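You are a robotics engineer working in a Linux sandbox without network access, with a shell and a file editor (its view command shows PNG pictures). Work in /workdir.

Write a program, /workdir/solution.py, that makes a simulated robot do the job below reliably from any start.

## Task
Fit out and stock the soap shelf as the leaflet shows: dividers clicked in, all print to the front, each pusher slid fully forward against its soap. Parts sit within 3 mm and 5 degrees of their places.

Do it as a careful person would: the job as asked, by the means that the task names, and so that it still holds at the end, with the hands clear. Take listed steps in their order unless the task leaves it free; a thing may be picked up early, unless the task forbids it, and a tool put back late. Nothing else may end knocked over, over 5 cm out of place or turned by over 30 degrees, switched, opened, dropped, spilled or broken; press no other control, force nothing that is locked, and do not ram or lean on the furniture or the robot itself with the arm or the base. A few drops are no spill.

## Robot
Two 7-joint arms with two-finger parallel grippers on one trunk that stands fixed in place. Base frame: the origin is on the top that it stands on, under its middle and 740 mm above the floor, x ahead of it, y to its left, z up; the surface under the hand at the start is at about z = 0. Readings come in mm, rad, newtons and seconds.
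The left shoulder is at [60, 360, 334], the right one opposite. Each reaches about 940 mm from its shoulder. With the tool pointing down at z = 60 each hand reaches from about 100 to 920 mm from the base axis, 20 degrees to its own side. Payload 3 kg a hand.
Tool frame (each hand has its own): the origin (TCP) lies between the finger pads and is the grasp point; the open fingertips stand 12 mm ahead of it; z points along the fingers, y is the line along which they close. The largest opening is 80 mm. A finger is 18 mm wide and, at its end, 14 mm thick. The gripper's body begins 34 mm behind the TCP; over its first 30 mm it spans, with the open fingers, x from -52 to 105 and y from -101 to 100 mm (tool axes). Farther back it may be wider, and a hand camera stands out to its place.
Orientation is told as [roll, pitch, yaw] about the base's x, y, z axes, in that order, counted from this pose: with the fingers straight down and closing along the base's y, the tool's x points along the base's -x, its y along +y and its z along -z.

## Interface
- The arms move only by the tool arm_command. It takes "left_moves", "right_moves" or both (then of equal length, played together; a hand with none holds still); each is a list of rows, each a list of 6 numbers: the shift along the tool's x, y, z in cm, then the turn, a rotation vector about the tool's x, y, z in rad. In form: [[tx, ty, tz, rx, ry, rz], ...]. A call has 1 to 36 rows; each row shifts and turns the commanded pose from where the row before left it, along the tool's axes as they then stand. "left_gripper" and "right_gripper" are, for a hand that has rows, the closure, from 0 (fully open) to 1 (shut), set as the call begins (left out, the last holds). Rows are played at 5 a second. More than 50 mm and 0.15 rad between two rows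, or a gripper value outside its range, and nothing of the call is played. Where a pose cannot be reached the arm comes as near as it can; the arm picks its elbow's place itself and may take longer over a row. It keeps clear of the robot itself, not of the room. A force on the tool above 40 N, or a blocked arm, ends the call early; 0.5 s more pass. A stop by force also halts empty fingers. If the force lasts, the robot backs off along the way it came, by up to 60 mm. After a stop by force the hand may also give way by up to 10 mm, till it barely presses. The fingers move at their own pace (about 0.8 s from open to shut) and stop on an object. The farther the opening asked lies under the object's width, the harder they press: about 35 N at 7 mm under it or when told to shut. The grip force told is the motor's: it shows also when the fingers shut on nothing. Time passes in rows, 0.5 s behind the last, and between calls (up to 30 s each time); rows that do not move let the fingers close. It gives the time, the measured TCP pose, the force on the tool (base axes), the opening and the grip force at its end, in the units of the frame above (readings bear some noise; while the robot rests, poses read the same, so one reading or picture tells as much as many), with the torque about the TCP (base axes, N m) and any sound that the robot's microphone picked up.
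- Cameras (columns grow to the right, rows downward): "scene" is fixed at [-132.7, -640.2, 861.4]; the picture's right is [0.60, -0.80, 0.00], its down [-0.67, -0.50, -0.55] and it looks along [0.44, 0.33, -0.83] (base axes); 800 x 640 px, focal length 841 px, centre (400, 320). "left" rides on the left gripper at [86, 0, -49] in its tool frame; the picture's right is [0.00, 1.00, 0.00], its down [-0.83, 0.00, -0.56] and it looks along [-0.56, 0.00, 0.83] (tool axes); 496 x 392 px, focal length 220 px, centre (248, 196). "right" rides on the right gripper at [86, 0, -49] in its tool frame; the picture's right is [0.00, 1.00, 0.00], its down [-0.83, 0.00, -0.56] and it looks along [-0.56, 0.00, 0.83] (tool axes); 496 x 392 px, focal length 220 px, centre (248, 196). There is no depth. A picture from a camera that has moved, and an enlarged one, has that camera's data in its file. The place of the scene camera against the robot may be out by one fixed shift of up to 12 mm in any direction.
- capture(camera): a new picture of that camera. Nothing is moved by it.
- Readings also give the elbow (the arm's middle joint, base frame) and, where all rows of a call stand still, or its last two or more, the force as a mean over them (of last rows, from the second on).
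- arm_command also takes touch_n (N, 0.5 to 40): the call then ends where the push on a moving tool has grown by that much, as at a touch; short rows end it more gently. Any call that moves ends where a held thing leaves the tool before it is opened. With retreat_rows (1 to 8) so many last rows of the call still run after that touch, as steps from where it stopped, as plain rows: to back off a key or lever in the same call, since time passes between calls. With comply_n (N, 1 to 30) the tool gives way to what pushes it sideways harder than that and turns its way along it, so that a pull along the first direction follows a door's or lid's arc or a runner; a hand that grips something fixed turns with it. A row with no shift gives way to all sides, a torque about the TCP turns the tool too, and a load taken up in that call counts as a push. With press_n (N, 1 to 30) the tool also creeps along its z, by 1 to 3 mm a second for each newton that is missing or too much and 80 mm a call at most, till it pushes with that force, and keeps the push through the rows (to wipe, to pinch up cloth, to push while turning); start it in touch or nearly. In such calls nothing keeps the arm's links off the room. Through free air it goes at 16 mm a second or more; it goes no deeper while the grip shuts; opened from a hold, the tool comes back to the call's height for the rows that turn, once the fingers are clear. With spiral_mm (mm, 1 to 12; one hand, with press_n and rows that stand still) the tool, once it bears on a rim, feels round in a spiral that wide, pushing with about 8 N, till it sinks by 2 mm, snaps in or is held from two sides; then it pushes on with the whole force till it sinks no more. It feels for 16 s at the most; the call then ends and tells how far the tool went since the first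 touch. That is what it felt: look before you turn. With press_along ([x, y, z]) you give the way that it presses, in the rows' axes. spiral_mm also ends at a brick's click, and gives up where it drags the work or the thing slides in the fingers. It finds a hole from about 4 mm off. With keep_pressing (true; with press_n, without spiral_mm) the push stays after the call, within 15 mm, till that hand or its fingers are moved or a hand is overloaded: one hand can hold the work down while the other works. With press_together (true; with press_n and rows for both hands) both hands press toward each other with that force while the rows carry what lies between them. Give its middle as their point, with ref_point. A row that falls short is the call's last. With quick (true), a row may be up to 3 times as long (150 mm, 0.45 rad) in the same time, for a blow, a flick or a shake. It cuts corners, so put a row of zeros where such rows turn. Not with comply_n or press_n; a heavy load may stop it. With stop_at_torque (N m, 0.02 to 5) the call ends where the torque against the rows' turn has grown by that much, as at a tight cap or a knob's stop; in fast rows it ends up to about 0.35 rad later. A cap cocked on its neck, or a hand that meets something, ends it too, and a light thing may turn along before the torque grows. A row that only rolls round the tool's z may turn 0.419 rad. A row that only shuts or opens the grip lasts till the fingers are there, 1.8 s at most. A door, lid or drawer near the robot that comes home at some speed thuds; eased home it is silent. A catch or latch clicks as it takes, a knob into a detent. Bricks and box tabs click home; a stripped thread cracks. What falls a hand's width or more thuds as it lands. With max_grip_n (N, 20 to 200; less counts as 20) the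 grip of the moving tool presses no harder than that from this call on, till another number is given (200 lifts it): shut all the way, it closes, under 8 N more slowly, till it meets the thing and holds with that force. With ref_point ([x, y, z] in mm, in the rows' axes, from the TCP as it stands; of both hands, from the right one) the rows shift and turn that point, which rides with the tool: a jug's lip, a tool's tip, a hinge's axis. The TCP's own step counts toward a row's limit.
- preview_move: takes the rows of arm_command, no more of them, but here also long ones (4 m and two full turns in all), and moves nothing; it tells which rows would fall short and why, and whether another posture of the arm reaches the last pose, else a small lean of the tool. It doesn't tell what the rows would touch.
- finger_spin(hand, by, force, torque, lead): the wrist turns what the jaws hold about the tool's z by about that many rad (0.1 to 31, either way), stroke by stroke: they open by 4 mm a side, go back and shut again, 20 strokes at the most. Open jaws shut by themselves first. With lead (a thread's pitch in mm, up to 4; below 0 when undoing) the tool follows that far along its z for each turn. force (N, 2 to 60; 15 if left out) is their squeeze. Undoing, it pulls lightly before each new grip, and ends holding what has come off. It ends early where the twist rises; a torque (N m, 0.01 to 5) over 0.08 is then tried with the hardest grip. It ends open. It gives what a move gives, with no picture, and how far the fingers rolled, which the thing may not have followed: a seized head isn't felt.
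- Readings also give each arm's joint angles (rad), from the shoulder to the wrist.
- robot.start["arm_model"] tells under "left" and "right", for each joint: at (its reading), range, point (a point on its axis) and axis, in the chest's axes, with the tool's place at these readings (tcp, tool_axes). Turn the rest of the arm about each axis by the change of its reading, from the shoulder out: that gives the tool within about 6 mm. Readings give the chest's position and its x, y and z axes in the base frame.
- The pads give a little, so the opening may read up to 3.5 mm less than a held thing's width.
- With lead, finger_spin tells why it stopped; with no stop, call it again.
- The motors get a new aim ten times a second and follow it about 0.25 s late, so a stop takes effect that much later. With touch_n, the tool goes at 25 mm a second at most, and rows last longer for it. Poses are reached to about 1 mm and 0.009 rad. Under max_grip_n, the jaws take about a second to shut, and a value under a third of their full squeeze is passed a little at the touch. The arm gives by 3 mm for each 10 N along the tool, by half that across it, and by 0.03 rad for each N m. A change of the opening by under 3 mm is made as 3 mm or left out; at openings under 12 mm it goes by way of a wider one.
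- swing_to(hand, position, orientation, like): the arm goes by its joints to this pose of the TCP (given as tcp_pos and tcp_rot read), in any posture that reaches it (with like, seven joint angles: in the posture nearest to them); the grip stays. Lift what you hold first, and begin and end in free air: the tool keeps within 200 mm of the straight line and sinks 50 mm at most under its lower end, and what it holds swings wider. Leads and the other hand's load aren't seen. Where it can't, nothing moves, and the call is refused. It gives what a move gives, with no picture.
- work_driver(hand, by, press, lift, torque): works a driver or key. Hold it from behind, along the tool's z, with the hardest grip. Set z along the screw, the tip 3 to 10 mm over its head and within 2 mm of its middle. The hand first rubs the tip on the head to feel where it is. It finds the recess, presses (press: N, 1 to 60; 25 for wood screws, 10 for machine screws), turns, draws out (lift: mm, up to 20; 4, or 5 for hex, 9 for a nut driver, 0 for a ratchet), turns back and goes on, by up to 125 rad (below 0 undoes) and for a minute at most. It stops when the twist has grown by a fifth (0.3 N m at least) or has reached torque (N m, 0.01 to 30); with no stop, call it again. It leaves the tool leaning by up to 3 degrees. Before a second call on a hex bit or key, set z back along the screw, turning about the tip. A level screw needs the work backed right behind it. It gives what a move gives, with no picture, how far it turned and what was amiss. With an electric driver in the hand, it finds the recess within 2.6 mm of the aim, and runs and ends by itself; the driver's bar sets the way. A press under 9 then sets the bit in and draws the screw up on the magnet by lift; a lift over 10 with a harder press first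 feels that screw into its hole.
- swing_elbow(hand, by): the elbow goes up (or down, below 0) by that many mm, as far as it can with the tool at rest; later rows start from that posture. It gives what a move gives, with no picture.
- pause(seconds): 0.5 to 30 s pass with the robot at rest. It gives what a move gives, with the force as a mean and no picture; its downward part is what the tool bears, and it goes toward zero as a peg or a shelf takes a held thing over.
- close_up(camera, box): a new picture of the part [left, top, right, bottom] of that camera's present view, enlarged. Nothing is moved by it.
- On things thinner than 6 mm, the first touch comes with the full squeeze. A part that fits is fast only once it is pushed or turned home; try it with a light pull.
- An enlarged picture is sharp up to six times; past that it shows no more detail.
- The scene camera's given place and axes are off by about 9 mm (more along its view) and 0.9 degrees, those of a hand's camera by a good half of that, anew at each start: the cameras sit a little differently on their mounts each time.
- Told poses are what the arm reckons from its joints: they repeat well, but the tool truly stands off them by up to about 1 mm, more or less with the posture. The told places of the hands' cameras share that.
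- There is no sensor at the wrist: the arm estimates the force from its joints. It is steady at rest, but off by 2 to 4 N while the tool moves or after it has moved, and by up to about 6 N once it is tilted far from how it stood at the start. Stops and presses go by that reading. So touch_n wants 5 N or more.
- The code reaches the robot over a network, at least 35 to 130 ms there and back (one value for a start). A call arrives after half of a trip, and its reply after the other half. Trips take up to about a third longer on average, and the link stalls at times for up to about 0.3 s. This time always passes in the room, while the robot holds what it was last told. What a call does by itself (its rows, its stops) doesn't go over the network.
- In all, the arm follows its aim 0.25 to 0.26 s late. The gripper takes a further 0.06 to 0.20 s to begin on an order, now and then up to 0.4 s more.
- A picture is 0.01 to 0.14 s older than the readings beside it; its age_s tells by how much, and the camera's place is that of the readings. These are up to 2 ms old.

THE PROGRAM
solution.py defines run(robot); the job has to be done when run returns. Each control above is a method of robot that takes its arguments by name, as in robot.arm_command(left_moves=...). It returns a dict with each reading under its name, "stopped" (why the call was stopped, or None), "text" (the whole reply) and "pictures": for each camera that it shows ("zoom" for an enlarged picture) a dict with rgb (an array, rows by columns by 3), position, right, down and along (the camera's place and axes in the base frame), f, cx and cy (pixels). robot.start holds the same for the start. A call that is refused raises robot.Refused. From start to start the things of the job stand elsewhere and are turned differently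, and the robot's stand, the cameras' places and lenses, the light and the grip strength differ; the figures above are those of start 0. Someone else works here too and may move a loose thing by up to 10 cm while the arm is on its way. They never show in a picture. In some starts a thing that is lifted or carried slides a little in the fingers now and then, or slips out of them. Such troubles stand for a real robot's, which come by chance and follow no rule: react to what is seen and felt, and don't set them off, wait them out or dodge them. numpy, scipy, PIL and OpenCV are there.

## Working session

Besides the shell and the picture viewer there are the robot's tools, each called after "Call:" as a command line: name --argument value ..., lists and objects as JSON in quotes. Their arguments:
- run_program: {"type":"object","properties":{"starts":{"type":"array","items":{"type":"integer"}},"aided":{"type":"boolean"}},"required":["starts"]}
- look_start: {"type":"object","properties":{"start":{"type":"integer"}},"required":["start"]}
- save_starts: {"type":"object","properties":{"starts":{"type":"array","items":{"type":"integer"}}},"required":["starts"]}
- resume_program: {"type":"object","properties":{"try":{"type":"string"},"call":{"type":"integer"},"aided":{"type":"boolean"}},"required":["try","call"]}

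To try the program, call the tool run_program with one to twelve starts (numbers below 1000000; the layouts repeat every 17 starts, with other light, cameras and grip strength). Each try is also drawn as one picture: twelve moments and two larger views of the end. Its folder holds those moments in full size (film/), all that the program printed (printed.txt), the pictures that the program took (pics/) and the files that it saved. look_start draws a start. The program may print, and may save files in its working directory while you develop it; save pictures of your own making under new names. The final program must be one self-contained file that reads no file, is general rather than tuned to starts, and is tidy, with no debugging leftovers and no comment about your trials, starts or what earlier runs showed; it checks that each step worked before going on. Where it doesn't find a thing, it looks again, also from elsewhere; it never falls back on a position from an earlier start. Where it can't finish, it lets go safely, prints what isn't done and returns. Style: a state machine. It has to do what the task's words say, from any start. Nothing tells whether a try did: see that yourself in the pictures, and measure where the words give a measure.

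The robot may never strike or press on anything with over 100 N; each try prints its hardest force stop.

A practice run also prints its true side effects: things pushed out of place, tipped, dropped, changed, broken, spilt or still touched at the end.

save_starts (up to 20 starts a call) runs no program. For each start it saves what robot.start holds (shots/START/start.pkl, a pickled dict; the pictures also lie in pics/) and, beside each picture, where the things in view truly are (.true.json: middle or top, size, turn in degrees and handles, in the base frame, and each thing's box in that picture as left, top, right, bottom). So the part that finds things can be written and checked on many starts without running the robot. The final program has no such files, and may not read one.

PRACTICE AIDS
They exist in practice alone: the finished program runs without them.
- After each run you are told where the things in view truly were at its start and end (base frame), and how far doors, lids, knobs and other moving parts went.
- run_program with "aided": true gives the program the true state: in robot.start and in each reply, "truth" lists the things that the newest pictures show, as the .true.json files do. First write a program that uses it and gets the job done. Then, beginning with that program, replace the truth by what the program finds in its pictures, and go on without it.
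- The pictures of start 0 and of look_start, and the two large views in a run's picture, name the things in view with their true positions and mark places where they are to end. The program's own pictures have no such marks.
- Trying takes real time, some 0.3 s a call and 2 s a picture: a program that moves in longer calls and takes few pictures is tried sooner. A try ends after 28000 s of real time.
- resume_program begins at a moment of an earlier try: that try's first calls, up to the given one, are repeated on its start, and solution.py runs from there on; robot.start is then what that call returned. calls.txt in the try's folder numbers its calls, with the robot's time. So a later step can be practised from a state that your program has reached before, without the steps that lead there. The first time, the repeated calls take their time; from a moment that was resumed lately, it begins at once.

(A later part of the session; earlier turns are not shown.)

```bash
cd /workdir; cat src/70_job.py
```

```text
# ----------------------------------------------------------------------------------- the job

WHOLE_TABLE = (0, 720, -720, 720, 3.0)
SEARCH = ((0, 0), (0, 1.6), (0, -1.6), (1.6, 0), (-1.6, 0), (0, 3.4), (0, -3.4), (3.4, 0), (-3.4, 0))
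MOST_TROUBLES = 30
UPRIGHT = {SIGN: 3.4, TICKET: 2.1}     # how far a top may stand from the middle of its slot


class Stuck(Exception):
    """The job cannot be finished."""


class Job(Crew):
    """The state machine. Each state is a method that returns the next state."""

    def __init__(self, robot):
        super().__init__(robot)
        self.refused, self.steps = robot.Refused, leaflet_steps()
        self.outlooks, self.views, self.calibrated = list(OUTLOOKS), [], []
        self.wanted, self.dislodged, self.barred = [], [], collections.defaultdict(set)
        self.part = self.place = self.leg = self.busy = None
        self.leaning, self.leans = {}, collections.defaultdict(list)
        self.troubles = self.setbacks = self.inspections = 0

    def run(self, state):
        while state:
            DEV.state(self, state)  # dev
            try:
                state = state()
            except (Trouble, self.refused) as why:
                DEV.log('TROUBLE', why)  # dev
                print(f'{why}; trying again')
                self.troubles, self.setbacks = self.troubles + 1, self.setbacks + 1
                state = (self.recover if self.troubles < MOST_TROUBLES else
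                         self.give_up if self.troubles < MOST_TROUBLES + 3 else self.report)
            except Stuck as why:
                DEV.log('STUCK', why)  # dev
                print(why)
                self.troubles, state = MOST_TROUBLES, self.give_up

    # ---- finding the things

    def survey(self):
        """Look over the table, each time from new points."""
        if not self.outlooks:
            raise Stuck('not all the things of the job are to be seen')
        if not self.views:
            for arm in self.arms:
                arm.glide(raised(arm.pose, 400 - arm.pose[2, 3]))
        self.views += self.look_over(self.outlooks.pop(0))
        if not (self.locate(self.scene.shelf) and self.locate(self.scene.leaflet)):
            return self.survey
        self.unseen = [unseen(0, 740, -700, 700, 165)]
        return self.calibrate

    def locate(self, thing):
        """Find a thing in the views of the table, or else from close by where it seems likeliest."""
        scene = self.scene
        if thing.stands() or scene.find(thing, self.views, Ground(*WHOLE_TABLE)):
            return True
        views = self.look_round(scene.likeliest, 330)
        return bool(views) and scene.find(thing, views, ground_round(scene.likeliest))

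    def calibrate(self):
        """Learn how each camera sits on its hand, from views of the shelf all round."""
        shelf = self.scene.shelf
        middle = apply(shelf.pose, (-15, 0, RAIL_Z))
        for arm in (arm for arm in self.arms if arm not in self.calibrated):
            views = []
            self.park(arm.other)
            for yaw, lean, distance in ((0, 0, 250), (1.5, 0, 250), (2.8, 0, 250), (0, 25, 380),
                                        (-1.5, 0, 250), (-2.8, 0, 250)):
                if self.visit(arm, [viewpoint(middle, distance + more, yaw * less, lean)
                                    for less in (1, 0.85) for more in (0, 50)]):
                    views.append(arm.look(shelf.corners(18)))
            self.park(arm)
            if not self.scene.calibrate(arm.camera, views):
                shelf.seat, self.views = None, []
                return self.survey
            self.calibrated.append(arm)
        return self.take_stock

    def take_stock(self):
        """Find the holders, and with them the parts in them, and the soap."""
        scene = self.scene
        scene.find(scene.leaflet, self.views, Ground(*WHOLE_TABLE))
        if not all([self.locate(thing) for thing in (scene.stand, scene.rack, scene.holder, *scene.boxes)]):
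            return self.survey
        scene.name_tickets(self.views)
        DEV.scene(self)  # dev
        self.unseen, self.outlooks, self.views = [], None, []
        return self.next_step

    def search(self):
        """Find a part that has fallen or been moved, and see what else has changed there."""
        scene, part = self.scene, self.scene.lost()[0]
        was_at = apply(part.last_seen[0], part.shape.middle)
        for point, reach in self.likely_spots(part):
            x, y = point[:2]
            self.unseen = [unseen(x - 150, x + 150, y - 150, y + 150, 150)]
            views = self.look_round(point * (1, 1, 0), 330)
            if scene.hunt(part, views, point, reach):
                middle, corners = part.middle(), part.corners(25)
                scene.review(views, point, reach, part)
                scene.lose(part, part.last_seen[-1])
                if scene.hunt(part, self.look_round(middle, 270, corners), middle, 40):
                    self.unseen = []
                    if np.linalg.norm(part.middle() - was_at) > 8:
                        self.barred[part].clear()
                    self.note_if_placed(part)
                    return self.next_step
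        raise Stuck(f'the {part.name} is not to be found')

    def likely_spots(self, part):
        yield apply(part.last_seen[0], part.shape.middle), 230
        for outlooks in OUTLOOKS[:2]:
            hunt = Hunt(self.look_over(outlooks), part, self.scene.things())
            for seed in hunt.seeds(np.array([200.0, 0, 0]), 700, 3):
                yield seed, 120

    def note_if_placed(self, part):
        """A part that has come to stand in an empty place of its own may stay there."""
        for place in itertools.chain(*self.steps):
            distance, angle = apart(self.scene.shelf.pose @ place.seat, part.pose)
            if (place.takes(part) and not place.filled() and part.shape is not DIVIDER
                    and len(part.flips) == 1 and distance < 4 and angle < 0.07 + MOST_LEAN.get(part.shape, 0)):
                place.fill(part, self.scene.shelf)

    # ---- choosing what to do

    def next_step(self):
        if self.scene.lost():
            return self.search
        for step in self.steps:
            self.wanted = [place for place in step if not place.filled()]
            if self.wanted:
                return self.push if self.wanted[0].shape is PUSHER else self.choose
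        return self.inspect

    def planner(self, part, place):
        return Planner(self.arms, self.busy, self.obstacles(part), part,
                       self.scene.shelf.pose @ place.seat, place.rim, self.barred[part])

    def choose(self):
        """Settle on a part, its place, the arm and the grip. What has fallen comes first."""
        free = [part for part in self.scene.parts if part.host is not self.scene.shelf]
        firsts = {place.flavour: place for place in reversed(self.wanted)}.values()
        fallen = [part for part in free if part.last_seen]
        for parts, places in ((fallen, self.wanted), (free, firsts), (free, self.wanted)):
            planners = [(self.planner(part, place), place)
                        for place, part in itertools.product(places, parts) if place.takes(part)]
            best = np.inf, None, None, None
            for way, good_enough in ((Planner.direct, 0), (Planner.relayed, HAND_OVER_COST + 5)):
                for planner, place in planners:
                    if best[0] > good_enough + 3.5:
                        best = min(best, (*way(planner), planner.part, place), key=lambda plan: plan[0])
            if best[1]:
                _, (self.leg, *_), self.part, self.place = best
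                DEV.log('  plan', self.part.name, self.part.pose[:2, 3].round(), self.place.name, 'cost %.1f' % best[0], [(l.arm.side, l.grip.label, l.short, round(l.lift)) for l in best[1]])  # dev
                return self.approach
        fallen = [part for part in fallen if any(place.takes(part) for place in self.wanted)] or fallen
        self.part = min(fallen, key=self.dislodged.count, default=None)
        if self.part and self.dislodged.count(self.part) < 5:
            return self.dislodge
        if any(self.barred.values()):
            self.barred.clear()
            raise Trouble(f'no grip has served for the {self.wanted[0].name}')
        raise Stuck(f'no grip serves for the {self.wanted[0].name}')

    def dislodge(self):
        """Draw a fallen part that cannot be gripped into the open, with a fingertip on top of it."""
        part = self.part
        self.dislodged.append(part)
        arm, ends = self.reach_in(drags(part, self.obstacles(part), np.random.default_rng(len(self.dislodged))))
        if arm:
            start, shift = ends
            DEV.log('   drag', part.name, part.middle(), shift[:3, 3], angles_of(start @ FINGERS_DOWN))  # dev
            arm.move(raised(start, 8), 15)
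            self.scene.lose(part, shift @ part.pose)
            arm.glide(raised(start, -6), 2, touch_n=7)
            DEV.log('   touched', arm.pose[:3, 3] - start[:3, 3], arm.force)  # dev
            arm.glide(raised(arm.pose, -3))
            arm.glide(shift @ arm.pose, 5, touch_n=15)
            DEV.log('   dragged', arm.pose[:3, 3] - start[:3, 3], arm.force)  # dev
            arm.move(above(arm.pose, 75), 10)
            self.back_off()
        return self.next_step

    # ---- taking a part

    def approach(self):
        """Go above the part and see whether it is still where it was."""
        scene, part, (_, arm, grip, opening, _, lift) = self.scene, self.part, self.leg
        self.busy, planned = arm, part.pose
        self.park(arm.other, planned)
        arm.jaws(opening)
        if not self.go(arm, path_from(planned @ grip.tool, lift)):
            self.barred[part].add(('take', arm, grip.kind))
            return self.choose
        if part.host:
            views = [arm.look(part.host.corners(10))]
            seen = scene.sight(part.host, views, (10, 10, 1, 0, 0, 0.06)) is not None
        else:
            seen = scene.sight_part(part, [arm.look(part.corners(16))], 10, 0.2)
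        if not seen:
            raise Trouble(f'the {part.name} is not where it was')
        distance, angle = apart(planned, part.pose)
        return self.choose if distance > 12 or angle > 0.2 else self.grasp

    def grasp(self):
        scene, part, (_, arm, grip, opening, _, lift) = self.scene, self.part, self.leg
        self.barred[part].add(('take', arm, grip.kind))
        arm.move(above(part.pose @ grip.tool, grip.overlap + 14))
        pose = scene.pose_of(part, [arm.look(part.corners(1))], 3, 0.04)
        if pose is None:
            raise Trouble(f'the {part.name} is not where it was')
        take = pose @ grip.tool
        arm.move(above(take, grip.overlap + 5))
        stopped = arm.glide(above(take, -3 * grip.pinch), 2 if grip.pinch else 5, touch_n=7)
        if stopped and (not grip.pinch or arm.pose[2, 3] > take[2, 3] + 3):
            raise Trouble(f'the fingers met something beside the {part.name}')
        if not self.close_on(arm, grip, pose):
            arm.jaws(opening)
            scene.lose(part)
            raise Trouble(f'the fingers did not close on the {part.name}')
        self.barred[part].clear()
        part.last_seen, start = [pose], arm.pose
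        arm.move(above(start, 30), 8)
        arm.move(above(start, lift), 20)
        return self.hold

    def close_on(self, arm, grip, pose):
        """Shut the fingers on the part, and tell whether they have it."""
        arm.jaws(0, grip.force)
        DEV.log('   closed', arm.width, arm.force, step_of(inverse(grip.tool) @ inverse(pose) @ arm.pose))  # dev
        if abs(arm.width - grip.width) > 2.5:
            return False
        self.part.seat, self.part.host = grip.squared(inverse(arm.pose) @ pose), arm
        arm.load, arm.grip, self.busy = self.part, grip, arm
        return True

    # ---- with the part in a hand

    def hold(self):
        """See how the part sits in the hand, and find the way on from there."""
        arm, part = self.busy, self.part
        self.scene.sight_load(part, [arm.look(part.corners(8))], first=True)
        if len(part.flips) > 1:
            return self.show
        distance, angle = apart(arm.grip.tool, inverse(part.seat))
        grip = arm.grip if distance < 3 and angle < 0.06 else arm.grip.at(part.seat)
        planner = self.planner(part, self.place)
        self.leg = planner.leg('give', arm, grip)
        if self.leg:
            return self.carry
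        for passes in PASSES:
            legs = planner.onward(arm, grip, passes)[1]
            if legs:
                self.leg = legs[0]
                self.barred[part].add(('pass', grip.kind, self.leg.grip.kind))
                DEV.log('  onward', [(l.arm.side, l.grip.label, l.short, round(l.lift)) for l in legs])  # dev
                return self.hand_over
        self.set_down(arm)
        raise Trouble(f'the {part.name} cannot be put in as it is held')

    def show(self):
        """Let the other camera see on which side the print is."""
        arm, part = self.busy, self.part
        doubts = len(part.flips)
        face = PRINTS[part.shape][0]
        if self.meet(arm, [face @ viewpoint(np.zeros(3), 170, yaw, 0) for yaw in np.arange(8) * np.pi / 4]):
            views = [arm.other.look(part.corners(10))]
            self.scene.sight_load(part, views, first=True)
            self.park(arm.other, arm.pose)
        if len(part.flips) == doubts:
            part.flips = part.flips[:1]
        return self.hold

    def hand_over(self):
        """Pass the part to the other hand, which takes it as it has to be put in."""
        giver, part, (_, taker, grip, *_) = self.busy, self.part, self.leg
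        taker.jaws(grip.wide)
        if not self.meet(giver, [grip.tool]):
            return self.hold
        pose = part.pose
        for back, shift in ((60, 8), (grip.overlap + 8, 3)):
            pose = self.scene.pose_in_air(part, pose, [taker.look(part.corners(8))], shift)
            taker.move(behind(pose @ grip.tool, back), 15)
        if taker.glide(pose @ grip.tool, 5, touch_n=7):
            raise Trouble(f'the {taker.side} hand met something beside the {part.name}')
        giver.load = None
        if not self.close_on(taker, grip, pose):
            giver.load = part
            taker.jaws(grip.wide)
            raise Trouble(f'the {taker.side} hand did not close on the {part.name}')
        giver.jaws(giver.grip.loose)
        giver.glide(behind(giver.pose, 90), 15)
        self.park(giver, taker.pose)
        return self.hold

    def set_down(self, arm):
        """Lower the load onto a free spot of the table, and let go of it."""
        part, ground, things = arm.load, Ground(180, 560, -480, 481, 40.0), self.obstacles()
        spots = ground.xy[ground.clear_of(blocks_of(things), part.shape.high.max() / 2 + 70, 5)
                          & ~ground.clear_of([table_under(things, 150)], 0, -1)]
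        for x, y in sorted(spots, key=lambda spot: np.linalg.norm(spot - arm.pose[:2, 3]))[:12]:
            tool = frame(x, y, 0, yaw_of(arm.pose @ FINGERS_DOWN)) @ FINGERS_DOWN
            tool = raised(tool, -min(part.shape.foot(tool @ part.seat), -12))
            self.park(arm.other, tool)
            if self.go(arm, path_from(tool, SAFE_Z)):
                arm.move(raised(tool, 15))
                break
        arm.glide(raised(arm.pose, -5 - part.shape.foot(part.pose)), 5, touch_n=7)
        self.scene.lose(part)
        arm.load = None
        arm.jaws(arm.grip.wide)

    # ---- putting it into the shelf

    def carry(self):
        arm, part = self.busy, self.part
        goal = self.scene.shelf.pose @ self.place.seat
        self.park(arm.other, goal)
        if self.go(arm, path_from(goal @ inverse(part.seat), self.leg.lift)):
            return self.insert
        self.barred[part].add(('give', arm, self.leg.grip.kind))
        return self.hold

    def shelf_seen(self, views, spread):
        """The shelf's pose as these pictures have it; after a setback, else as the look round had it."""
        pose = self.scene.sight(self.scene.shelf, views, spread)
        if pose is None and not self.setbacks:
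            raise Trouble('the shelf is not where it was')
        return self.scene.shelf.pose if pose is None else pose

    def insert(self):
        """Line the part up over its place and feel it in, trying a little to each side if need be."""
        arm, part, place, short = self.busy, self.part, self.place, self.leg.short
        depth = place.rim - place.seat[2, 3]
        goal = self.shelf_seen([arm.look(self.scene.shelf.corners(0))],
                               (8, 8, 2, 0.005, 0.005, 0.03)) @ place.seat
        views = [arm.look(part.corners(8))]
        if arm.grip.width < 10 and (self.setbacks or part.shape is not DIVIDER):
            views += self.look_across(arm)
        self.scene.sight_load(part, views, first=len(views) > 1)
        arm.move(goal @ frame(z=depth + 10) @ inverse(part.seat), 15)
        views = [arm.look(), arm.look(part.corners(8))]
        goal = self.shelf_seen(views, (2, 2, 2, 0.005, 0.005, 0.01)) @ place.seat
        self.scene.sight_load(part, views[1:])

        def height():
            return (inverse(goal) @ part.pose)[2, 3]

        def sink(by, pace, **options):
            return arm.glide(raised(arm.pose, -by), pace, **options)

        enough, arm.snapped = max(short + 1, depth - 5), False
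        for dx, dy in SEARCH:
            for over in (5, 3, 1.5):
                arm.glide(goal @ frame(dx, dy, depth + over) @ inverse(part.seat), 3, touch_n=10)
            sink(height() - (short or -6), 4 if part.shape is BOX else 2, touch_n=7)
            DEV.log('   touched', part.name, (dx, dy), (inverse(goal) @ part.pose)[:3, 3], depth)  # dev
            if height() > enough and part.shape is not BOX:
                sink(7, 1, touch_n=20 if part.shape is DIVIDER else 13, comply_n=1)
                DEV.log('   complied', (inverse(goal) @ part.pose)[:3, 3])  # dev
            if -4 < height() < enough:
                break
            arm.glide(raised(arm.pose, max(8, depth + 5 - height())), 4)
            self.scene.sight_load(part, [arm.look(part.corners(8))])
        else:
            if self.setbacks:
                self.barred[part].add(('give', arm, self.leg.grip.kind))
            raise Trouble(f'the {part.name} did not go in')
        if part.shape is DIVIDER:
            for force in (27, 36):
                if not arm.snapped:
                    sink(height() + force / 2, 1.5, touch_n=force)
            if not arm.snapped and height() > 1.5:
                raise Trouble('the divider did not click in')
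        elif height() > short + 1:
            sink(height() - (short or -3), 2, touch_n=10)
            if height() > short + 3.5:
                raise Trouble(f'the {part.name} did not go all the way in')
        DEV.log('   seated', (inverse(goal) @ part.pose)[:3, 3], DEV.text[:40])  # dev
        if part.shape is STOP:     # with its foot at the rear of the slot it cannot fall against the soap
            arm.glide(goal @ frame(1.2) @ inverse(goal) @ arm.pose)
        return self.release

    def release(self):
        arm, part, scene = self.busy, self.part, self.scene
        arm.load, part.last_seen = None, []
        self.place.fill(part, scene.shelf)
        arm.jaws(self.leg.opening)
        start = arm.pose
        arm.move(above(start, 30), 10)
        arm.glide(above(start, self.leg.lift - 10))
        if part.shape is not DIVIDER and scene.gone(part, [arm.look(part.corners(5))]):
            scene.lose(part)
            raise Trouble(f'the {part.name} does not stand in its place')
        self.setbacks = 0
        return self.next_step

    # ---- with the shut fingers

    def reach_in(self, ways, opening=0):
        """Bring a hand to the top of the easiest of the first ways: each is a cost, a path out and an aim.

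        Gives the arm and that aim, or nothing twice.
        """
        things, options = self.obstacles(), []
        for (cost, path, aim), arm in itertools.product(itertools.islice(ways, 40), self.arms):
            space = Space(arm, things, arm.balls(opening), arm.other.rest_for(path[0]))
            cost += space.postures(path)[1].min(initial=np.inf) + crowding(path[0])
            if np.isfinite(cost):
                options.append((cost + 0.4 * (arm is not self.busy), arm, path, aim))
        for _, arm, path, aim in by_cost(options)[:6]:
            self.busy = arm
            self.park(arm.other, path[0])
            arm.jaws(opening)
            if self.go(arm, path):
                return arm, aim
        return None, None

    def push(self):
        """Slide a pusher forward with the shut fingers until its soap stands at the front."""
        scene, place = self.scene, self.wanted[0]
        pusher = next(pusher for pusher in scene.pushers if place.takes(pusher))
        ways = []
        for yaw in (0, np.pi):
            behind_it = frame(PUSHER.high[0] + 9, 0, 77 - RUNNER_Z, yaw) @ FINGERS_DOWN
            start, end = pusher.pose @ frame(5) @ behind_it, scene.shelf.pose @ place.seat @ behind_it
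            path = [between(end, start, share) for share in (0, 0.33, 0.66)] + path_from(start, 65)
            ways.append((0, path, behind_it))
        arm, behind_it = self.reach_in(ways)
        if not arm:
            raise Trouble(f'there is no way to the {pusher.name}')
        shelf = self.shelf_seen([arm.look()], (8, 8, 2, 0.005, 0.005, 0.03))
        start = shelf @ pusher.seat @ frame(5) @ behind_it
        arm.move(raised(start, 20))
        if arm.glide(start, 5, touch_n=7):
            raise Trouble(f'the fingers met something behind the {pusher.name}')
        end = shelf @ place.seat @ frame(-3) @ behind_it
        for _ in range(6):
            stopped = arm.glide(end, 4, touch_n=6)
            DEV.log('   pushed', (inverse(shelf @ place.seat @ behind_it) @ arm.pose)[:3, 3], arm.force)  # dev
            if not stopped or apart(arm.pose, end)[0] < 6:
                break
        reached = arm.pose
        arm.glide(shelf @ frame(4) @ inverse(shelf) @ arm.pose)
        arm.glide(raised(arm.pose, 70))
        for box in scene.contents(scene.shelf):
            if box.shape is BOX and box.flavour == place.flavour:
                box.seat[0, 3] = LANE_FRONT + (16 if box.seat[0, 3] < -30 else 48)
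        place.fill(pusher, scene.shelf)
        shelf = self.shelf_seen([arm.look()], (8, 8, 2, 0.005, 0.005, 0.03))
        left = (inverse(shelf @ place.seat) @ reached @ inverse(behind_it))[0, 3]
        DEV.log('   pusher left', left)  # dev
        if left > 2:
            pusher.seat = frame(left) @ place.seat
            raise Trouble(f'the {pusher.name} is not fully forward')
        return self.next_step

    # ---- the end, and troubles

    def inspect(self):
        """Look at the finished shelf from all sides."""
        middle, self.leaning = self.scene.shelf.middle(), {}
        self.scene.review(self.look_round(middle, 380, self.scene.shelf.corners(50)), middle, 150)
        if not self.scene.lost():
            return self.gauge
        self.inspections += 1
        return self.next_step if self.inspections < 5 else self.finish

    def gauge(self):
        """See from straight above how the sign and the tickets stand in their loose slots."""
        scene, shelf = self.scene, self.scene.shelf
        self.leaning = {}
        for shape, x, z in ((SIGN, SIGN_X, 130), (TICKET, TICKET_X, STRIP_Z)):
            plates = [part for part in scene.contents(shelf) if part.shape is shape]
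            arm = self.hover(apply(shelf.pose, (x, 0, z)), yaw_of(shelf.pose))
            view = arm.look(np.concatenate([part.corners(15) for part in plates]))
            seen = scene.sight(shelf, [view], (4, 4, 2, 0.005, 0.005, 0.02))
            for part in plates:
                lean = scene.lean_of(part, shelf.pose if seen is None else seen, arm.look(part.corners(10)))
                if abs(lean) > UPRIGHT[shape]:
                    self.leaning[part] = lean
        return self.straighten

    def hover(self, point, yaw):
        """Bring a camera straight over a point, and give its arm."""
        poses = [viewpoint(point, distance, yaw + quarter * np.pi / 2, 20 * (1 - quarter % 2))
                 for distance in (200, 260) for quarter in (1, -1, 0, 2)]
        for arm in sorted(self.arms, key=lambda arm: arm is not self.busy):
            self.park(arm.other, frame(*point))
            if self.visit(arm, poses):
                self.busy = arm
                return arm
        raise Trouble('there is no way to look down on the shelf')

    def straighten(self):
        """Set the plates that lean upright, the sign last. Each try learns from those before it."""
        parts = [part for part in self.leaning if len(self.leans[part]) < 8]
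        for part in [part for part in parts if part.shape is not SIGN] or parts:
            sides, side = self.leans[part], np.sign(self.leaning[part])
            sides.append(side)
            if part.shape is SIGN:
                self.rock(part, 1.2 - 0.7 * sum(sides[1:]))
            else:
                outcomes = [after for before, after in zip(sides, sides[1:]) if before == side]
                self.tip_back(part, side, 0.6 * side * sum(outcomes))
        return self.gauge if parts else self.finish

    def rock(self, sign, rest):
        """Tip the sign forward between open fingers, which sets its foot against the slot's rear wall,
        and then back until its top is so far behind the slot's middle."""
        tools = [frame(0, 0, SIGN.height, yaw) @ FINGERS_DOWN for yaw in (np.pi / 2, -np.pi / 2)]
        arm, tool = self.reach_in([(0, path_from(sign.pose @ tool, 75), tool) for tool in tools], 34)
        if arm:
            arm.move(raised(sign.pose @ tool, 20))
            if not arm.glide(sign.pose @ tool, 4, touch_n=7):
                slack = (arm.width - 3) / 2
                for top in (-9 - slack, slack - 3):
                    arm.glide(sign.pose @ frame(top) @ tool, 2, touch_n=7)
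                arm.ease(sign.pose @ frame(slack + rest) @ tool)
                arm.glide(sign.pose @ tool, 3)
            arm.move(raised(arm.pose, 70), 10)

    def tip_back(self, ticket, side, past):
        """Push the top of a ticket with the side of the shut fingers, to so far past its slot's middle."""
        shelf, things, aside = self.scene.shelf.pose, self.obstacles(ticket), frame(8 * side)
        ways = by_cost((cost + crowding(shelf @ end), [shelf @ end, *path_from(shelf @ aside @ end, 75)], end)
                       for cost, end in nudges(ticket.seat @ frame(-side * past), side))
        ways = (way for way in ways if min(hand_room(things, pose, 0, (0, 20, 45)) for pose in way[1][:2]) > 2)
        arm, end = self.reach_in(ways)
        if arm:
            start, end = shelf @ aside @ end, shelf @ end
            arm.move(raised(start, 12))
            if not arm.glide(start, 4, touch_n=7):
                arm.ease(end)
                DEV.log('   nudged', ticket.name, side, arm.pose[:3, 3], step_of(end)[3:])  # dev
                arm.glide(between(start, end, 0.3), 1)
            arm.move(raised(arm.pose, 70), 10)

    def get_clear(self):
        """Open the fingers from which a part has slipped, and back off."""
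        for arm in (arm for arm in self.arms if arm.has_lost_load()):
            self.scene.lose(arm.load, *arm.load.last_seen)
            arm.load = None
            arm.jaws(arm.grip.loose)
        self.back_off()

    def recover(self):
        """Get clear, see how things stand where the trouble was, and go on from there."""
        self.get_clear()
        if self.outlooks is not None:
            return self.survey
        if not self.scene.lost():
            point = self.busy.pose[:3, 3] * (1, 1, 0)
            self.scene.review(self.look_round(point, 330), point, 230)
        return self.hold if self.busy.load else self.next_step

    def give_up(self):
        """Let go safely of what is held."""
        self.get_clear()
        for arm in (arm for arm in self.arms if arm.load):
            self.set_down(arm)
            self.back_off()
        return self.finish

    def finish(self):
        for arm in self.arms:
            self.park(arm)
        return self.report

    def report(self):
        missing = [place.name for place in itertools.chain(*self.steps) if not place.filled()]
        missing += [f'{part.name} (it leans)' for part in self.leaning]
        print('Not done: ' + ', '.join(missing) if missing else 'The shelf is fitted out and stocked.')
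```

```bash
cd /workdir; cat src/60_scene.py src/45_fallen.py; sed -n 1,40p src/40_vision.py
```

```text
# ------------------------------------------------------------------------ what stands where

FACING_ROBOT = np.radians(np.arange(-60, 61, 2))
ANY_WAY = np.radians(np.arange(-90, 90, 10))
STORED_LOOKS = {DIVIDER: ('ridge', (56,)), STOP: ('dark', (22, 34, 46)),
                TICKET: ('flavour', (22, 33)), SIGN: ('red', (112, 130, 150))}
MOST_LEAN = {TICKET: 0.15, STOP: 0.09, SIGN: 0.07}      # what the play of a slot allows


class Scene:
    """All that is known of the things on the table, and how they are found in pictures."""

    def __init__(self):
        self.shelf = Thing('shelf', SHELF, None)
        self.leaflet = Thing('leaflet', LEAFLET, None)
        self.rack = Thing('rack', RACK, None)
        self.holder = Thing('holder', HOLDER, None)
        self.stand = Thing('stand', STAND, None)
        self.pushers = [Thing(f'{f} pusher', PUSHER, frame(PUSHER_HOME, y, RUNNER_Z), self.shelf, f)
                        for f, y in LANE_Y.items()]
        self.boxes = [Thing(f'{f} soap', BOX, None, None, f) for f in FLAVOURS * 2]
        self.parts = self.boxes + [Thing('sign', SIGN, frame(z=STORED_Z), self.stand)]
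        self.parts += [Thing('divider', DIVIDER, frame(0, y, STORED_Z), self.rack)
                       for y in (-54, -18, 18, 54)]
        self.parts += [Thing('front stop', STOP, frame(x, 0, STORED_Z), self.holder)
                       for x in (20, 60, 100)]
        self.parts += [Thing('ticket', TICKET, frame(x, 0, STORED_Z), self.holder)
                       for x in (-100, -60, -20)]
        self.fixtures = [Thing('post', POST, frame()), Thing('boom', BOOM, frame(z=105, pitch=-0.227)),
                         Thing('wall', Shape([(0, 50, -900, 900, 0, 900)], spacing=500), frame(WALL_X))]
        self.fixtures += [Thing('arm base', ARM_BASE, frame(60, y)) for y in (360, -360)]
        self.likeliest = None          # the spot that looked most like the thing last looked for

    def things(self, *without):
        """The things whose place is known and that no hand holds."""
        every = [self.shelf, self.leaflet, self.rack, self.holder, self.stand]
        every += self.fixtures + self.pushers + self.parts
        return [t for t in every if t not in without and t.host not in without and t.stands()]

    def contents(self, host):
        return [part for part in self.parts if part.host is host]

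    def near(self, pose, *without):
        """Blocks of the things that may hide something at this pose."""
        held = [part for part in self.parts if part.held() and part not in without]
        return blocks_of(t for t in self.things(*without) + held
                         if np.linalg.norm(t.pose[:2, 3] - pose[:2, 3]) < 350)

    def vacant(self, ground, *without):
        """The cells of the ground that other things do not take up."""
        taken = [(t.pose, t.shape.bounds + (0, 0, 0, 0, -50, 50)) for t in self.things(*without)
                 if t.host is None and t.name not in ('post', 'boom', 'leaflet')]
        if self.leaflet.stands():
            taken.append((self.leaflet.pose @ inverse(LEAFLET_SEAT), (0, 400, -210, 210, 0, 50)))
        return ground.clear_of(taken, 8)

    def best_fit(self, views, thing, shape, spots, spread, least_score, least_support=0.5):
        """Of the spots where a thing's paint is seen, the pose at which its edges fit best too."""
        self.likeliest = spots[0][1][:3, 3]
        fits = [(score, Fit(views, shape, pose, spread, self.near(pose, thing))) for score, pose in spots]
        DEV.log('   candidates', [(round(float(s), 2), round(float(f.support), 2), f.pose[:2, 3].round()) for s, f in fits])  # dev
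        fits = [(score + fit.support, fit) for score, fit in fits
                if score > least_score and fit.support > least_support]
        return max(fits, key=lambda entry: entry[0])[1].pose if fits else None

    def find_shelf(self, views, ground):
        strip = ground.column(views, 'green', [STRIP_Z]), [(-124.5, -108.5, -112, 112)]
        score, pose = ground.spots([strip], 12, FACING_ROBOT, 1, 60)[0]
        self.likeliest = pose[:3, 3]
        fits = [Fit([view], SHELF, pose, (20, 25, 9, 0.02, 0.02, 0.06),
                    blocks_of(self.pushers + self.contents(self.shelf)) if self.shelf.stands() else [])
                for view in views]
        fit = max(fits, key=lambda fit: fit.support * min(fit.visible, 400))
        DEV.log('   shelf', round(score, 2), round(fit.support, 2), fit.visible)  # dev
        if score > 0.2 and fit.support > 0.7 and fit.visible > 120:
            return on_table(fit.pose)
        return None

    def find_leaflet(self, views, ground):
        behind = (ground.xy[..., 0] > self.shelf.pose[0, 3] + 100) & (ground.xy[..., 0] < WALL_X - 110)
        foot = ground.column(views, 'whole white', [8]), [(0, 20, -210, 210)]
        spots = ground.spots([foot], 24, FACING_ROBOT[15:-15], 3, 60, behind)
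        return self.best_fit(views, self.leaflet, LEAFLET, [(s, pose @ LEAFLET_SEAT) for s, pose in spots],
                             (10, 35, 4, 0, 0.02, 0.04), 0.3, 0.25)

    def find_holder(self, holder, views, ground):
        """The rack, the holder or the stand, by the parts that are still in it."""
        contents, footprints = self.contents(holder), []
        for shape, (cue, heights) in STORED_LOOKS.items():
            top = np.add(max(shape.blocks, key=lambda block: block[5])[:4], (-1, 1, -1, 1))
            tops = [top + part.seat[:2, 3].repeat(2) for part in contents if part.shape is shape]
            if tops:
                footprints.append((ground.column(views, cue, heights), tops))
        spots = ground.spots(footprints, 14, FACING_ROBOT, 3, 15, self.vacant(ground, holder))
        along = {RACK: (20, 6), HOLDER: (6, 10), STAND: (6, 25)}[holder.shape]
        return self.best_fit(views, holder, Group(contents), spots, (*along, 0, 0, 0, 0.06), 0.15)

    def find_box(self, box, views, ground):
        column = ground.column(views, 'whole ' + box.flavour, (10, 44, 80))
        spots = ground.spots([(column, [BOX.bounds[:4]])], 10, ANY_WAY, 2, 25,
                             self.vacant(ground, box))
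        return self.best_fit(views, box, BOX, spots, (7, 7, 0, 0, 0, 0.3), 0.3)

    def find(self, thing, views, ground):
        """Look for a thing that stands on the table, and note its pose if it is there."""
        if thing.shape is BOX:
            pose = self.find_box(thing, views, ground)
        elif thing in (self.rack, self.holder, self.stand):
            pose = self.find_holder(thing, views, ground)
        else:
            pose = (self.find_shelf if thing is self.shelf else self.find_leaflet)(views, ground)
        DEV.found(thing, pose)  # dev
        if pose is not None:
            thing.put(pose, None)
            if thing.shape is BOX:
                thing.flips = BOX.flips(Z)
                self.orient(thing, views)
        return pose is not None

    def orient(self, part, views):
        """Of the poses that look alike in outline, keep those that the print allows."""
        if len(part.flips) > 1:
            blocks = self.near(part.pose, part)
            scores = np.array([read_print(views, part, part.pose @ flip, blocks)
                               for flip in part.flips])
            order = np.argsort(-np.nan_to_num(scores, nan=0.3), kind='stable')
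            if scores[order[0]] > 0.45 and not scores[order[1]] > scores[order[0]] - 0.18:
                order = order[:1]
            elif np.isnan(scores).any():
                order = [k for k in order if not scores[k] < 0.3]
            DEV.log('   orient', part.name, scores, order)  # dev
            first = part.flips[order[0]]
            part.seat = part.seat @ first
            part.flips = [inverse(first) @ part.flips[k] for k in order]

    def lose(self, part, *also_at):
        part.last_seen = [part.pose, *also_at]
        part.seat = part.host = None

    def lost(self):
        return [part for part in self.parts if part.seat is None]

    def hunt(self, part, views, around, reach):
        """Look for a part in any attitude, and note its pose if it is there."""
        pose = Hunt(views, part, self.things(part)).run(around, reach, part.last_seen)
        if pose is None:
            return False
        pose = part.shape.levelled(pose)
        part.put(pose, None)
        flips = part.shape.flips(*((Z,) if part.shape in (DIVIDER, SIGN) else (X, Y, Z)))
        flips.sort(key=lambda flip: -np.trace((pose @ flip)[:3, :3].T @ part.last_seen[-1][:3, :3]))
        part.seat = pose @ flips[0]
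        part.flips = [inverse(flips[0]) @ flip for flip in flips[:4 if part.shape in PRINTS else 1]]
        self.orient(part, views)
        DEV.found(part, part.pose)  # dev
        return True

    def sight(self, host, views, spread):
        """Correct the pose of the shelf or of a holder, and give it as seen; None if it isn't there.

        A shelf whose own edges are hidden is known by its dividers, or else taken to be unmoved.
        """
        contents, blocks = self.contents(host), self.near(host.pose, host)
        if host is self.shelf:
            blocks += blocks_of(self.pushers + contents)
            dividers = [part for part in contents if part.shape is DIVIDER]
            fit = steady_fit(views, SHELF, host.pose, spread, blocks)
            if fit.visible < 150 and dividers:
                fit = steady_fit(views, Group(dividers), host.pose, spread, blocks + blocks_of([host]))
            if fit.visible < 100:
                DEV.log('   shelf hidden')  # dev
                return host.pose
        elif host is self.stand:
            fit = Fit(views, STAND, host.pose, spread, blocks + blocks_of(contents))
        else:
            fit = Fit(views, Group(contents), host.pose, spread, blocks + blocks_of([host]))
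        DEV.fit(host.name, fit)  # dev
        if fit.support < 0.6:
            return None
        host.seat = on_table(fit.pose)
        return fit.pose

    def pose_of(self, part, views, shift, turn_by):
        """The pose near the known one at which a resting part is seen; None if it isn't there."""
        vertical = abs(part.pose[2, :3])
        spread = np.r_[shift + (1.5 - shift) * vertical, 0.03 + (turn_by - 0.03) * vertical]
        fit = Fit(views, part.shape, part.pose, spread, self.near(part.pose, part), part.shape.middle)
        DEV.fit('resting ' + part.name, fit)  # dev
        return part.shape.levelled(fit.pose) if fit.support > 0.5 else None

    def sight_part(self, part, views, shift, turn_by):
        """Correct the pose of a part that rests by itself, and tell whether it is there."""
        pose = self.pose_of(part, views, shift, turn_by)
        if pose is not None:
            part.put(pose, None)
            self.orient(part, views)
        return pose is not None

    def pose_in_air(self, part, guess, views, shift):
        """The pose of a held part as the other hand's camera sees it."""
        fit = Fit(views, part.shape, guess, np.repeat((shift, shift / 50), 3),
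                  self.near(guess, part), part.shape.middle)
        DEV.fit('offered ' + part.name, fit)  # dev
        if fit.support < 0.5:
            raise Trouble(f'the {part.name} is not seen in the hand')
        return fit.pose

    def sight_load(self, part, views, first=False):
        """Correct the seat of a part in the hand, between whose fingers it may have slid.

        Seen edge-on, a divider tells less and a plain plate nothing; nor does a much hidden part.
        """
        closing, flat_side = abs(part.seat[1, :3]), part.pose[:3, np.argmin(part.shape.high)]
        plain = part.shape is BOX or any(abs(unit(view.pose[:3, 3] - part.middle()) @ flat_side) > 0.3
                                         for view in views)
        others, points = self.near(part.pose, part), apply(part.pose, part.shape.points)
        in_sight, in_view = (sum(view.sees(points, blocks)[1].sum() for view in views)
                             for blocks in (others, []))
        if in_sight < 0.7 * in_view or not (plain or part.shape is DIVIDER):
            return
        still, slid = (Fit(views, part.shape, part.pose,
                           np.r_[0.7 + shift * (1 - closing), 0.015 + tilt * closing],
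                           others, inverse(part.seat)[:3, 3])
                       for shift, tilt in ((1.5, 0), (12, 0.3)))
        DEV.held(part)  # dev
        DEV.fit('held ' + part.name, still)  # dev
        if slid.support > still.support + 0.05 or still.support < 0.6: DEV.fit('wide ' + part.name, slid)  # dev
        if slid.support > max(0.75, still.support + (0.1 if plain else 0.2)):
            DEV.log('   SLID')  # dev
            part.put(slid.pose, part.host)
        elif first and plain and still.support > 0.7:
            part.put(still.pose, part.host)
        self.orient(part, views)

    def calibrate(self, camera, views):
        """Settle a camera's seat and the shelf's pose on views of it; tell whether they were enough."""
        spread = np.array([28, 28, 28, 0.03, 0.03, 0.04])
        for share, least in ((1, 0.6), (0.3, 0.7), (0.1, 0.8), (0.1, 0.8)):
            fits = [Fit([view], SHELF, self.shelf.pose, spread * share, blocks_of(self.pushers))
                    for view in views]
            DEV.log('  supports', [round(float(f.support), 2) for f in fits])  # dev
            marks = [mark for fit in fits if fit.support > least for mark in fit.marks]
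            if len(marks) < 3:
                return False
            self.shelf.seat = calibrate(camera, self.shelf.pose, marks)
        DEV.log('calibrated', step_of(inverse(camera.drawn) @ camera.mount) * (1, 1, 1, 1e3, 1e3, 1e3), step_of(self.shelf.pose))  # dev
        return True

    def gone(self, part, views):
        """Whether the pictures show the place where a part should be, but not its edges and paint."""
        others, lean = self.near(part.pose, part), MOST_LEAN.get(part.shape)
        spread = (1.5, 2, 1.5, 0.03, lean, 0.03) if lean and part.host else (4, 4, 2, 0.06, 0.06, 0.08)
        fit = Fit(views, part.shape, part.pose, spread, others, (0, 0, 10))
        if fit.visible < 0.3 * len(part.shape.points):
            return False
        paint = np.concatenate([likeness(view, part)[view.render(part.shape.placed(fit.pose))[0]
                                                     < view.render(others + view.hands)[0]] for view in views])
        DEV.fit('review ' + part.name, fit, len(views) == 1 or fit.support < 0.5)  # dev
        DEV.log('   paint %.2f' % paint.mean())  # dev
        return fit.support + paint.sum() / (2 * len(paint) + 1) < (0.6 if part.host is self.shelf else 0.7)

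    def lean_of(self, part, shelf, view):
        """How far the top of a plate stands behind the middle of its slot, by its paint from above."""
        seated = shelf @ part.seat
        others = self.near(seated, part)
        votes, depth = 2 * view.cue(paints_of(part)[0]) - 1, view.render(others + view.hands)[0]
        poses = [seated @ frame(z=10, pitch=lean) @ frame(z=-10)
                 for lean in np.linspace(-1.5, 1.5, 61) * MOST_LEAN[part.shape]]
        pose = max(poses, key=lambda pose: votes[view.render(part.shape.placed(pose))[0] < depth].sum())
        lean = apply(inverse(seated) @ pose, part.shape.height * Z)[0]
        DEV.fit('lean ' + part.name, Fit([view], part.shape, seated, (0.5, 1.5, 0.7, 0.005, 0.2, 0.01), others, (0, 0, 10)))  # dev
        DEV.log('   LEAN', part.name, '%.1f mm' % lean, 'true', (DEV.true_of(part) or {}).get('tilt'))  # dev
        return lean

    def review(self, views, around, reach, just_found=None):
        """Bring the things near a point up to date. Parts that have left their pose become lost."""
        def within(thing):
            return np.linalg.norm(thing.pose[:2, 3] - around[:2]) < reach

        for host in filter(within, (self.shelf, self.rack, self.holder, self.stand)):
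            if host is self.shelf or self.contents(host):
                if self.sight(host, views, (10, 10, 1, 0, 0, 0.08)) is None:
                    self.find(host, views, ground_round(host.pose[:3, 3]))
        loose = [part for part in self.parts if part.stands() and part is not just_found
                 and (part.shape, part.host) != (DIVIDER, self.shelf)]
        for part in [part for part in loose if within(part) and self.gone(part, views)]:
            self.lose(part)

    def name_tickets(self, views):
        """Give each ticket in the holder the flavour whose colour it shows."""
        tickets = [part for part in self.contents(self.holder) if part.shape is TICKET]
        face = np.mgrid[-1.6:2:3.2, -24:25:4, 16:33:4].reshape(3, -1).T
        share = np.zeros((len(tickets), len(FLAVOURS)))
        for (k, ticket), view in itertools.product(enumerate(tickets), views):
            pixels, seen = view.sees(apply(ticket.pose, face), self.near(ticket.pose))
            if seen.any():
                share[k] += [sample(view.cue(flavour), pixels)[seen].sum() for flavour in FLAVOURS]
        best = max(itertools.permutations(range(3)), key=lambda order: share[range(3), order].sum())
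        DEV.log('   tickets', share.round(), best)  # dev
        for ticket, k in zip(tickets, best):
            ticket.flavour, ticket.name = FLAVOURS[k], FLAVOURS[k] + ' ticket'


AGAINST = -1.2                     # the vote of a pixel that does not look like the part


def paints_of(thing):
    """The paints that a thing shows, its own first."""
    return {DIVIDER: ['white', 'slate'], STOP: ['slate', 'white'], SIGN: ['red', 'white', 'rose'],
            BOX: [thing.flavour, 'white', 'slate'], TICKET: [thing.flavour, 'white'],
            PUSHER: ['orange', 'red'], RACK: [], HOLDER: [], STAND: []
            }.get(thing.shape, ['white', 'slate'])


def likeness(view, part):
    """A picture of how much each pixel looks like a part's paint, or like the pale print on it."""
    paint = view.cue(paints_of(part)[0])
    if part.shape not in PRINTS:
        return paint
    return np.maximum(paint, view.cue('pale') * cv2.dilate(paint, np.ones((15, 15), np.uint8)))


class Hunt:
    """The search for a part in any pose, by the patches of its paint that nothing else explains."""

    def __init__(self, views, part, things):
        self.views, self.shape = views, part.shape
        self.blocks, self.table = blocks_of(things), table_under(things)
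        self.maps = [self.votes(view, part, things) for view in views]

    def votes(self, view, part, things):
        """Pictures of the known things' depth, and of what speaks for (+1) or against the part."""
        paint, owners = paints_of(part)[0], [t for t in things for _ in t.shape.blocks]
        depth, number = view.render(self.blocks + view.hands)
        hands = len(view.hands)
        alike = [paint in paints_of(t) for t in owners] + [True] * hands + [False]
        printed = [(t.shape in (LEAFLET, ARM_BASE) and part.shape is not SIGN)
                   or (t.shape, t.flavour) == (BOX, paint) for t in owners]
        printed = np.array(printed + [False] * (hands + 1))
        surface = np.array([k + 1 if t.shape is SHELF else 0 for k, t in enumerate(owners)]
                           + [0] * (hands + 1))
        patches = view.patches()
        counts = np.zeros((patches.max() + 1, len(surface)))
        np.add.at(counts, (patches, surface[number]), np.array(alike)[number])
        explained = counts.max(1) > 0.75 * np.bincount(patches.ravel())
        nearest = ndimage.distance_transform_edt(patches == 0, return_indices=True)[1]
        news = np.float32(~explained[patches[tuple(nearest)]] & ~printed[number]
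                          & (view.render([self.table])[1] == 0))
        own = view.cue(paint)
        if part.shape is DIVIDER:      # its sides take on the table's tone when it stands
            own = ramp(own, 0.05, 0.45)
        elif part.shape is not STOP:
            print_on_it = cv2.dilate(own * news, np.ones((15, 15), np.uint8)) * view.cue('white')
            own = np.maximum(view.cue('whole ' + paint), print_on_it)
        return cv2.erode(depth, np.ones((3, 3), np.uint8)), own * (1 - AGAINST * news) + AGAINST

    def lookup(self, k, local, votes):
        """The votes at points in a camera's frame, and whether the points are in sight."""
        view, z = self.views[k], np.maximum(local[..., 2], 1)
        u, v = ((local[..., j] * np.float32(view.f) / z + np.float32(view.centre[j] + 0.5)) for j in (0, 1))
        inside = (u > 0) & (u < view.size[0]) & (v > 0) & (v < view.size[1])
        pixel = np.int32(v * inside) * view.size[0] + np.int32(u * inside)
        return votes.ravel()[pixel], inside & (z < self.maps[k][0].ravel()[pixel] + 3)

    def blurred(self, width, around):
        """The pictures of the votes, smoothed over so many mm at that point."""
        return [cv2.GaussianBlur(votes, (0, 0), np.clip(
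                    width * view.f / np.linalg.norm(around - view.pose[:3, 3]), 0.5, 12))
                for view, (_, votes) in zip(self.views, self.maps)]

    def seeds(self, around, reach, count):
        """The points in space that most of the views speak for."""
        grid = np.mgrid[-reach:reach:7, -reach:reach:7, 2:120:9].reshape(3, -1).T + around * (1, 1, 0)
        grid = grid[Solids([self.table]).distance(grid * (1, 1, 0)) < 10]
        total, seen = np.zeros((2, len(grid)))
        for k, votes in enumerate(self.blurred(5, around)):
            vote, sight = self.lookup(k, np.float32(apply(inverse(self.views[k].pose), grid)), votes)
            total, seen = total + vote * sight, seen + sight
        worth, found = (total + AGAINST) / (seen + 1), []
        for _ in range(count):
            best = grid[worth.argmax()]
            found.append(best)
            worth[np.linalg.norm(grid - best, axis=1) < 28] = -9
        return np.array(found)

    def worth(self, rots, middles, blurred, solids):
        """How much the votes speak for each pose, less for hiding, sinking in or floating."""
        points, normals = self.shape.skin
        points, total, shown = points - np.float32(self.shape.middle), 0, 0
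        normals = normals / (len(blurred) * abs(normals).sum(0).max() / 2)
        for k, votes in enumerate(blurred):
            seat = np.float32(inverse(self.views[k].pose))
            turned, shifts = (seat[:3, :3] @ rots).swapaxes(1, 2), np.float32(apply(seat, middles))
            area = np.maximum(-times(turned, unit(shifts)) @ normals.T, 0)
            vote, sight = self.lookup(k, points @ turned + shifts[:, None], votes)
            total, shown = total + (area * vote * sight).sum(1), shown + (area * sight).sum(1)
        outer = np.r_[points[::6], np.float32(self.shape.corners - self.shape.middle) * 0.9]
        outer = outer @ rots.swapaxes(1, 2) + middles[:, None]
        gap = np.minimum(solids.distance(outer), outer[..., 2])
        return (total - 0.3 * ramp(shown, 0.1, 0)
                - 0.03 * np.clip(-gap, 0, 3).mean(1) - 0.01 * np.maximum(gap.min(1) - 5, 0))

    def roam(self, seed, solids):
        """Poses that start in all attitudes at a seed and improve by ever smaller random steps."""
        random, size = np.random.default_rng(0), np.linalg.norm(self.shape.high - self.shape.low)
        square = Rotation.create_group('O').as_matrix()[random.integers(24, size=1600)]
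        rots = np.float32(np.r_[turn(Z, random.uniform(0, 7, 1600)) @ square,
                                Rotation.from_quat(random.normal(size=(800, 4))).as_matrix()])
        middles = np.float32(seed + random.normal(0, size / 8, (2400, 3)) * (1, 1, 0.3))
        for scale in (1, 0.8, 0.6, 0.45, 0.3, 0.2, 0.15, 0.1, 0.05, 0.03):
            keep, brood = int(3 + 40 * scale), int(min(30 / scale, 100))
            blurred = self.blurred(4 * scale, seed)
            best = np.argsort(-self.worth(rots, middles, blurred, solids))[:keep]
            noise = random.normal(0, scale, (keep * brood, 6)) * (random.random((keep * brood, 6)) < 0.5)
            noise[::brood] = 0
            turns = np.float32(Rotation.from_rotvec(noise[:, 3:] * 0.35).as_matrix())
            rots = turns @ rots[best].repeat(brood, 0)
            middles = middles[best].repeat(brood, 0) + np.float32(noise[:, :3] * size / 7)
            worth = self.worth(rots, middles, blurred, solids).reshape(keep, brood)
            best = worth.argmax(1) + brood * np.arange(keep)
            rots, middles = rots[best], middles[best]
        poses = np.tile(np.eye(4), (len(rots), 1, 1))
        poses[:, :3, :3], poses[:, :3, 3] = orthonormal(np.float64(rots)), middles
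        return list(poses @ frame(*-self.shape.middle))

    def run(self, around, reach, guesses):
        """The likeliest pose near a point or at one of the guesses, or None if none is likely."""
        shape, seeds = self.shape, self.seeds(around, reach, 4)
        spots = np.array([*seeds, *(pose[:3, 3] for pose in guesses)])
        near = Solids(self.blocks).gaps(spots).min(0) < np.linalg.norm(shape.high - shape.low)
        solids = Solids([self.table] + list(itertools.compress(self.blocks, near)))
        poses = [pose for seed in seeds for pose in self.roam(seed, solids)[:2]]
        if shape is STOP:
            poses += [pose @ frame(y=23, z=23, roll=np.pi / 2) for pose in poses[::2]]
        fits = [Fit(self.views, shape, pose, (5, 5, 5, 0.12, 0.12, 0.12), self.blocks, shape.middle)
                for pose in poses + guesses]
        poses = np.float32([fit.pose @ frame(*shape.middle) for fit in fits])
        worth = self.worth(poses[:, :3, :3], poses[:, :3, 3], self.blurred(0.3, seeds[0]), solids)
        support = np.array([fit.support for fit in fits])
        DEV.log('   hunt', [(round(float(s), 2), round(float(f), 2)) for s, f in zip(worth, support)])  # dev
        guessed = np.arange(len(fits)) >= len(fits) - len(guesses)
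        worth[guessed & (worth > -0.2) & (worth < 0.1)] = 0.1
        likely = (worth > 0.02) & (support > np.interp(worth, (0, 0.15, 0.3, 1), (0.82, 0.76, 0.59, 0.45)))
        best = (worth + support + likely).argmax()
        DEV.fit('hunt', fits[best])  # dev
        return fits[best].pose if likely[best] else None

# ------------------------------------------------------------------------------------ vision

BEARINGS = np.arange(8) * np.pi / 8
TABLE_TINT = np.array([0.08, -0.2, 0.0], np.float32)
PAINTS = {   # from log(red / green), log(blue / green) and log brightness against the table
    'green': lambda u, v, l: ramp(u, -0.08, -0.16) * ramp(u, -0.5, -0.4) * ramp(v, -0.3, -0.45),
    'lemon': lambda u, v, l: (ramp(v, -0.5, -0.8) * ramp(u, -0.03, 0.04)
                              * ramp(u + 0.085 * v, 0.15, 0.09)),
    'rose': lambda u, v, l: ramp(u, 0.15, 0.3) * ramp(v, -0.15, -0.05),
    'ocean': lambda u, v, l: ramp(v - u, 0.42, 0.58),
    'orange': lambda u, v, l: ramp(u, 0.42, 0.55) * ramp(v, -0.42, -0.52),
    'red': lambda u, v, l: ramp(u, 0.4, 0.6) * ramp(v, -0.55, -0.45) * ramp(v, -0.08, -0.17),
    'white': lambda u, v, l: ramp(np.hypot(u + 0.02, v - 0.03), 0.2, 0.13) * ramp(l, -0.6, -0.4),
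    'pale': lambda u, v, l: ramp(np.hypot(u, v + 0.03), 0.3, 0.2) * ramp(l, -1.0, -0.8),
    'slate': lambda u, v, l: (ramp(l, -0.15, -0.35) * ramp(v - u - 0.2 * l, -0.1, 0.0)
                              * ramp(v - u, 0.6, 0.45)),
    'dark': lambda u, v, l: ramp(l, -0.4, -0.7) * ramp(v - u, -0.3, -0.15) * ramp(v - u, 0.6, 0.45),
}


def log_colours(rgb):
    a = np.log(cv2.GaussianBlur(rgb.astype(np.float32), (0, 0), 0.9) + 6)
    return np.dstack([a[..., 0] - a[..., 1], a[..., 2] - a[..., 1], a.mean(2)])


def sample(image, pixels):
    """Values of an image at an array of pixel positions."""
    flat = pixels.reshape(-1, 2).astype(np.float32)
    padded = np.resize(flat, (len(flat) // 4096 + 1, 4096, 2))
    values = cv2.remap(image, padded, None, cv2.INTER_LINEAR, borderMode=cv2.BORDER_REPLICATE)
    return values.reshape(-1, *image.shape[2:])[:len(flat)].reshape(
        pixels.shape[:-1] + image.shape[2:])


class Camera:
    """What is learnt about one hand camera: its seat on the hand and how it renders the table."""

    def __init__(self, picture):
        self.f, self.size = picture['f'], np.array(picture['rgb'].shape[1::-1])
```

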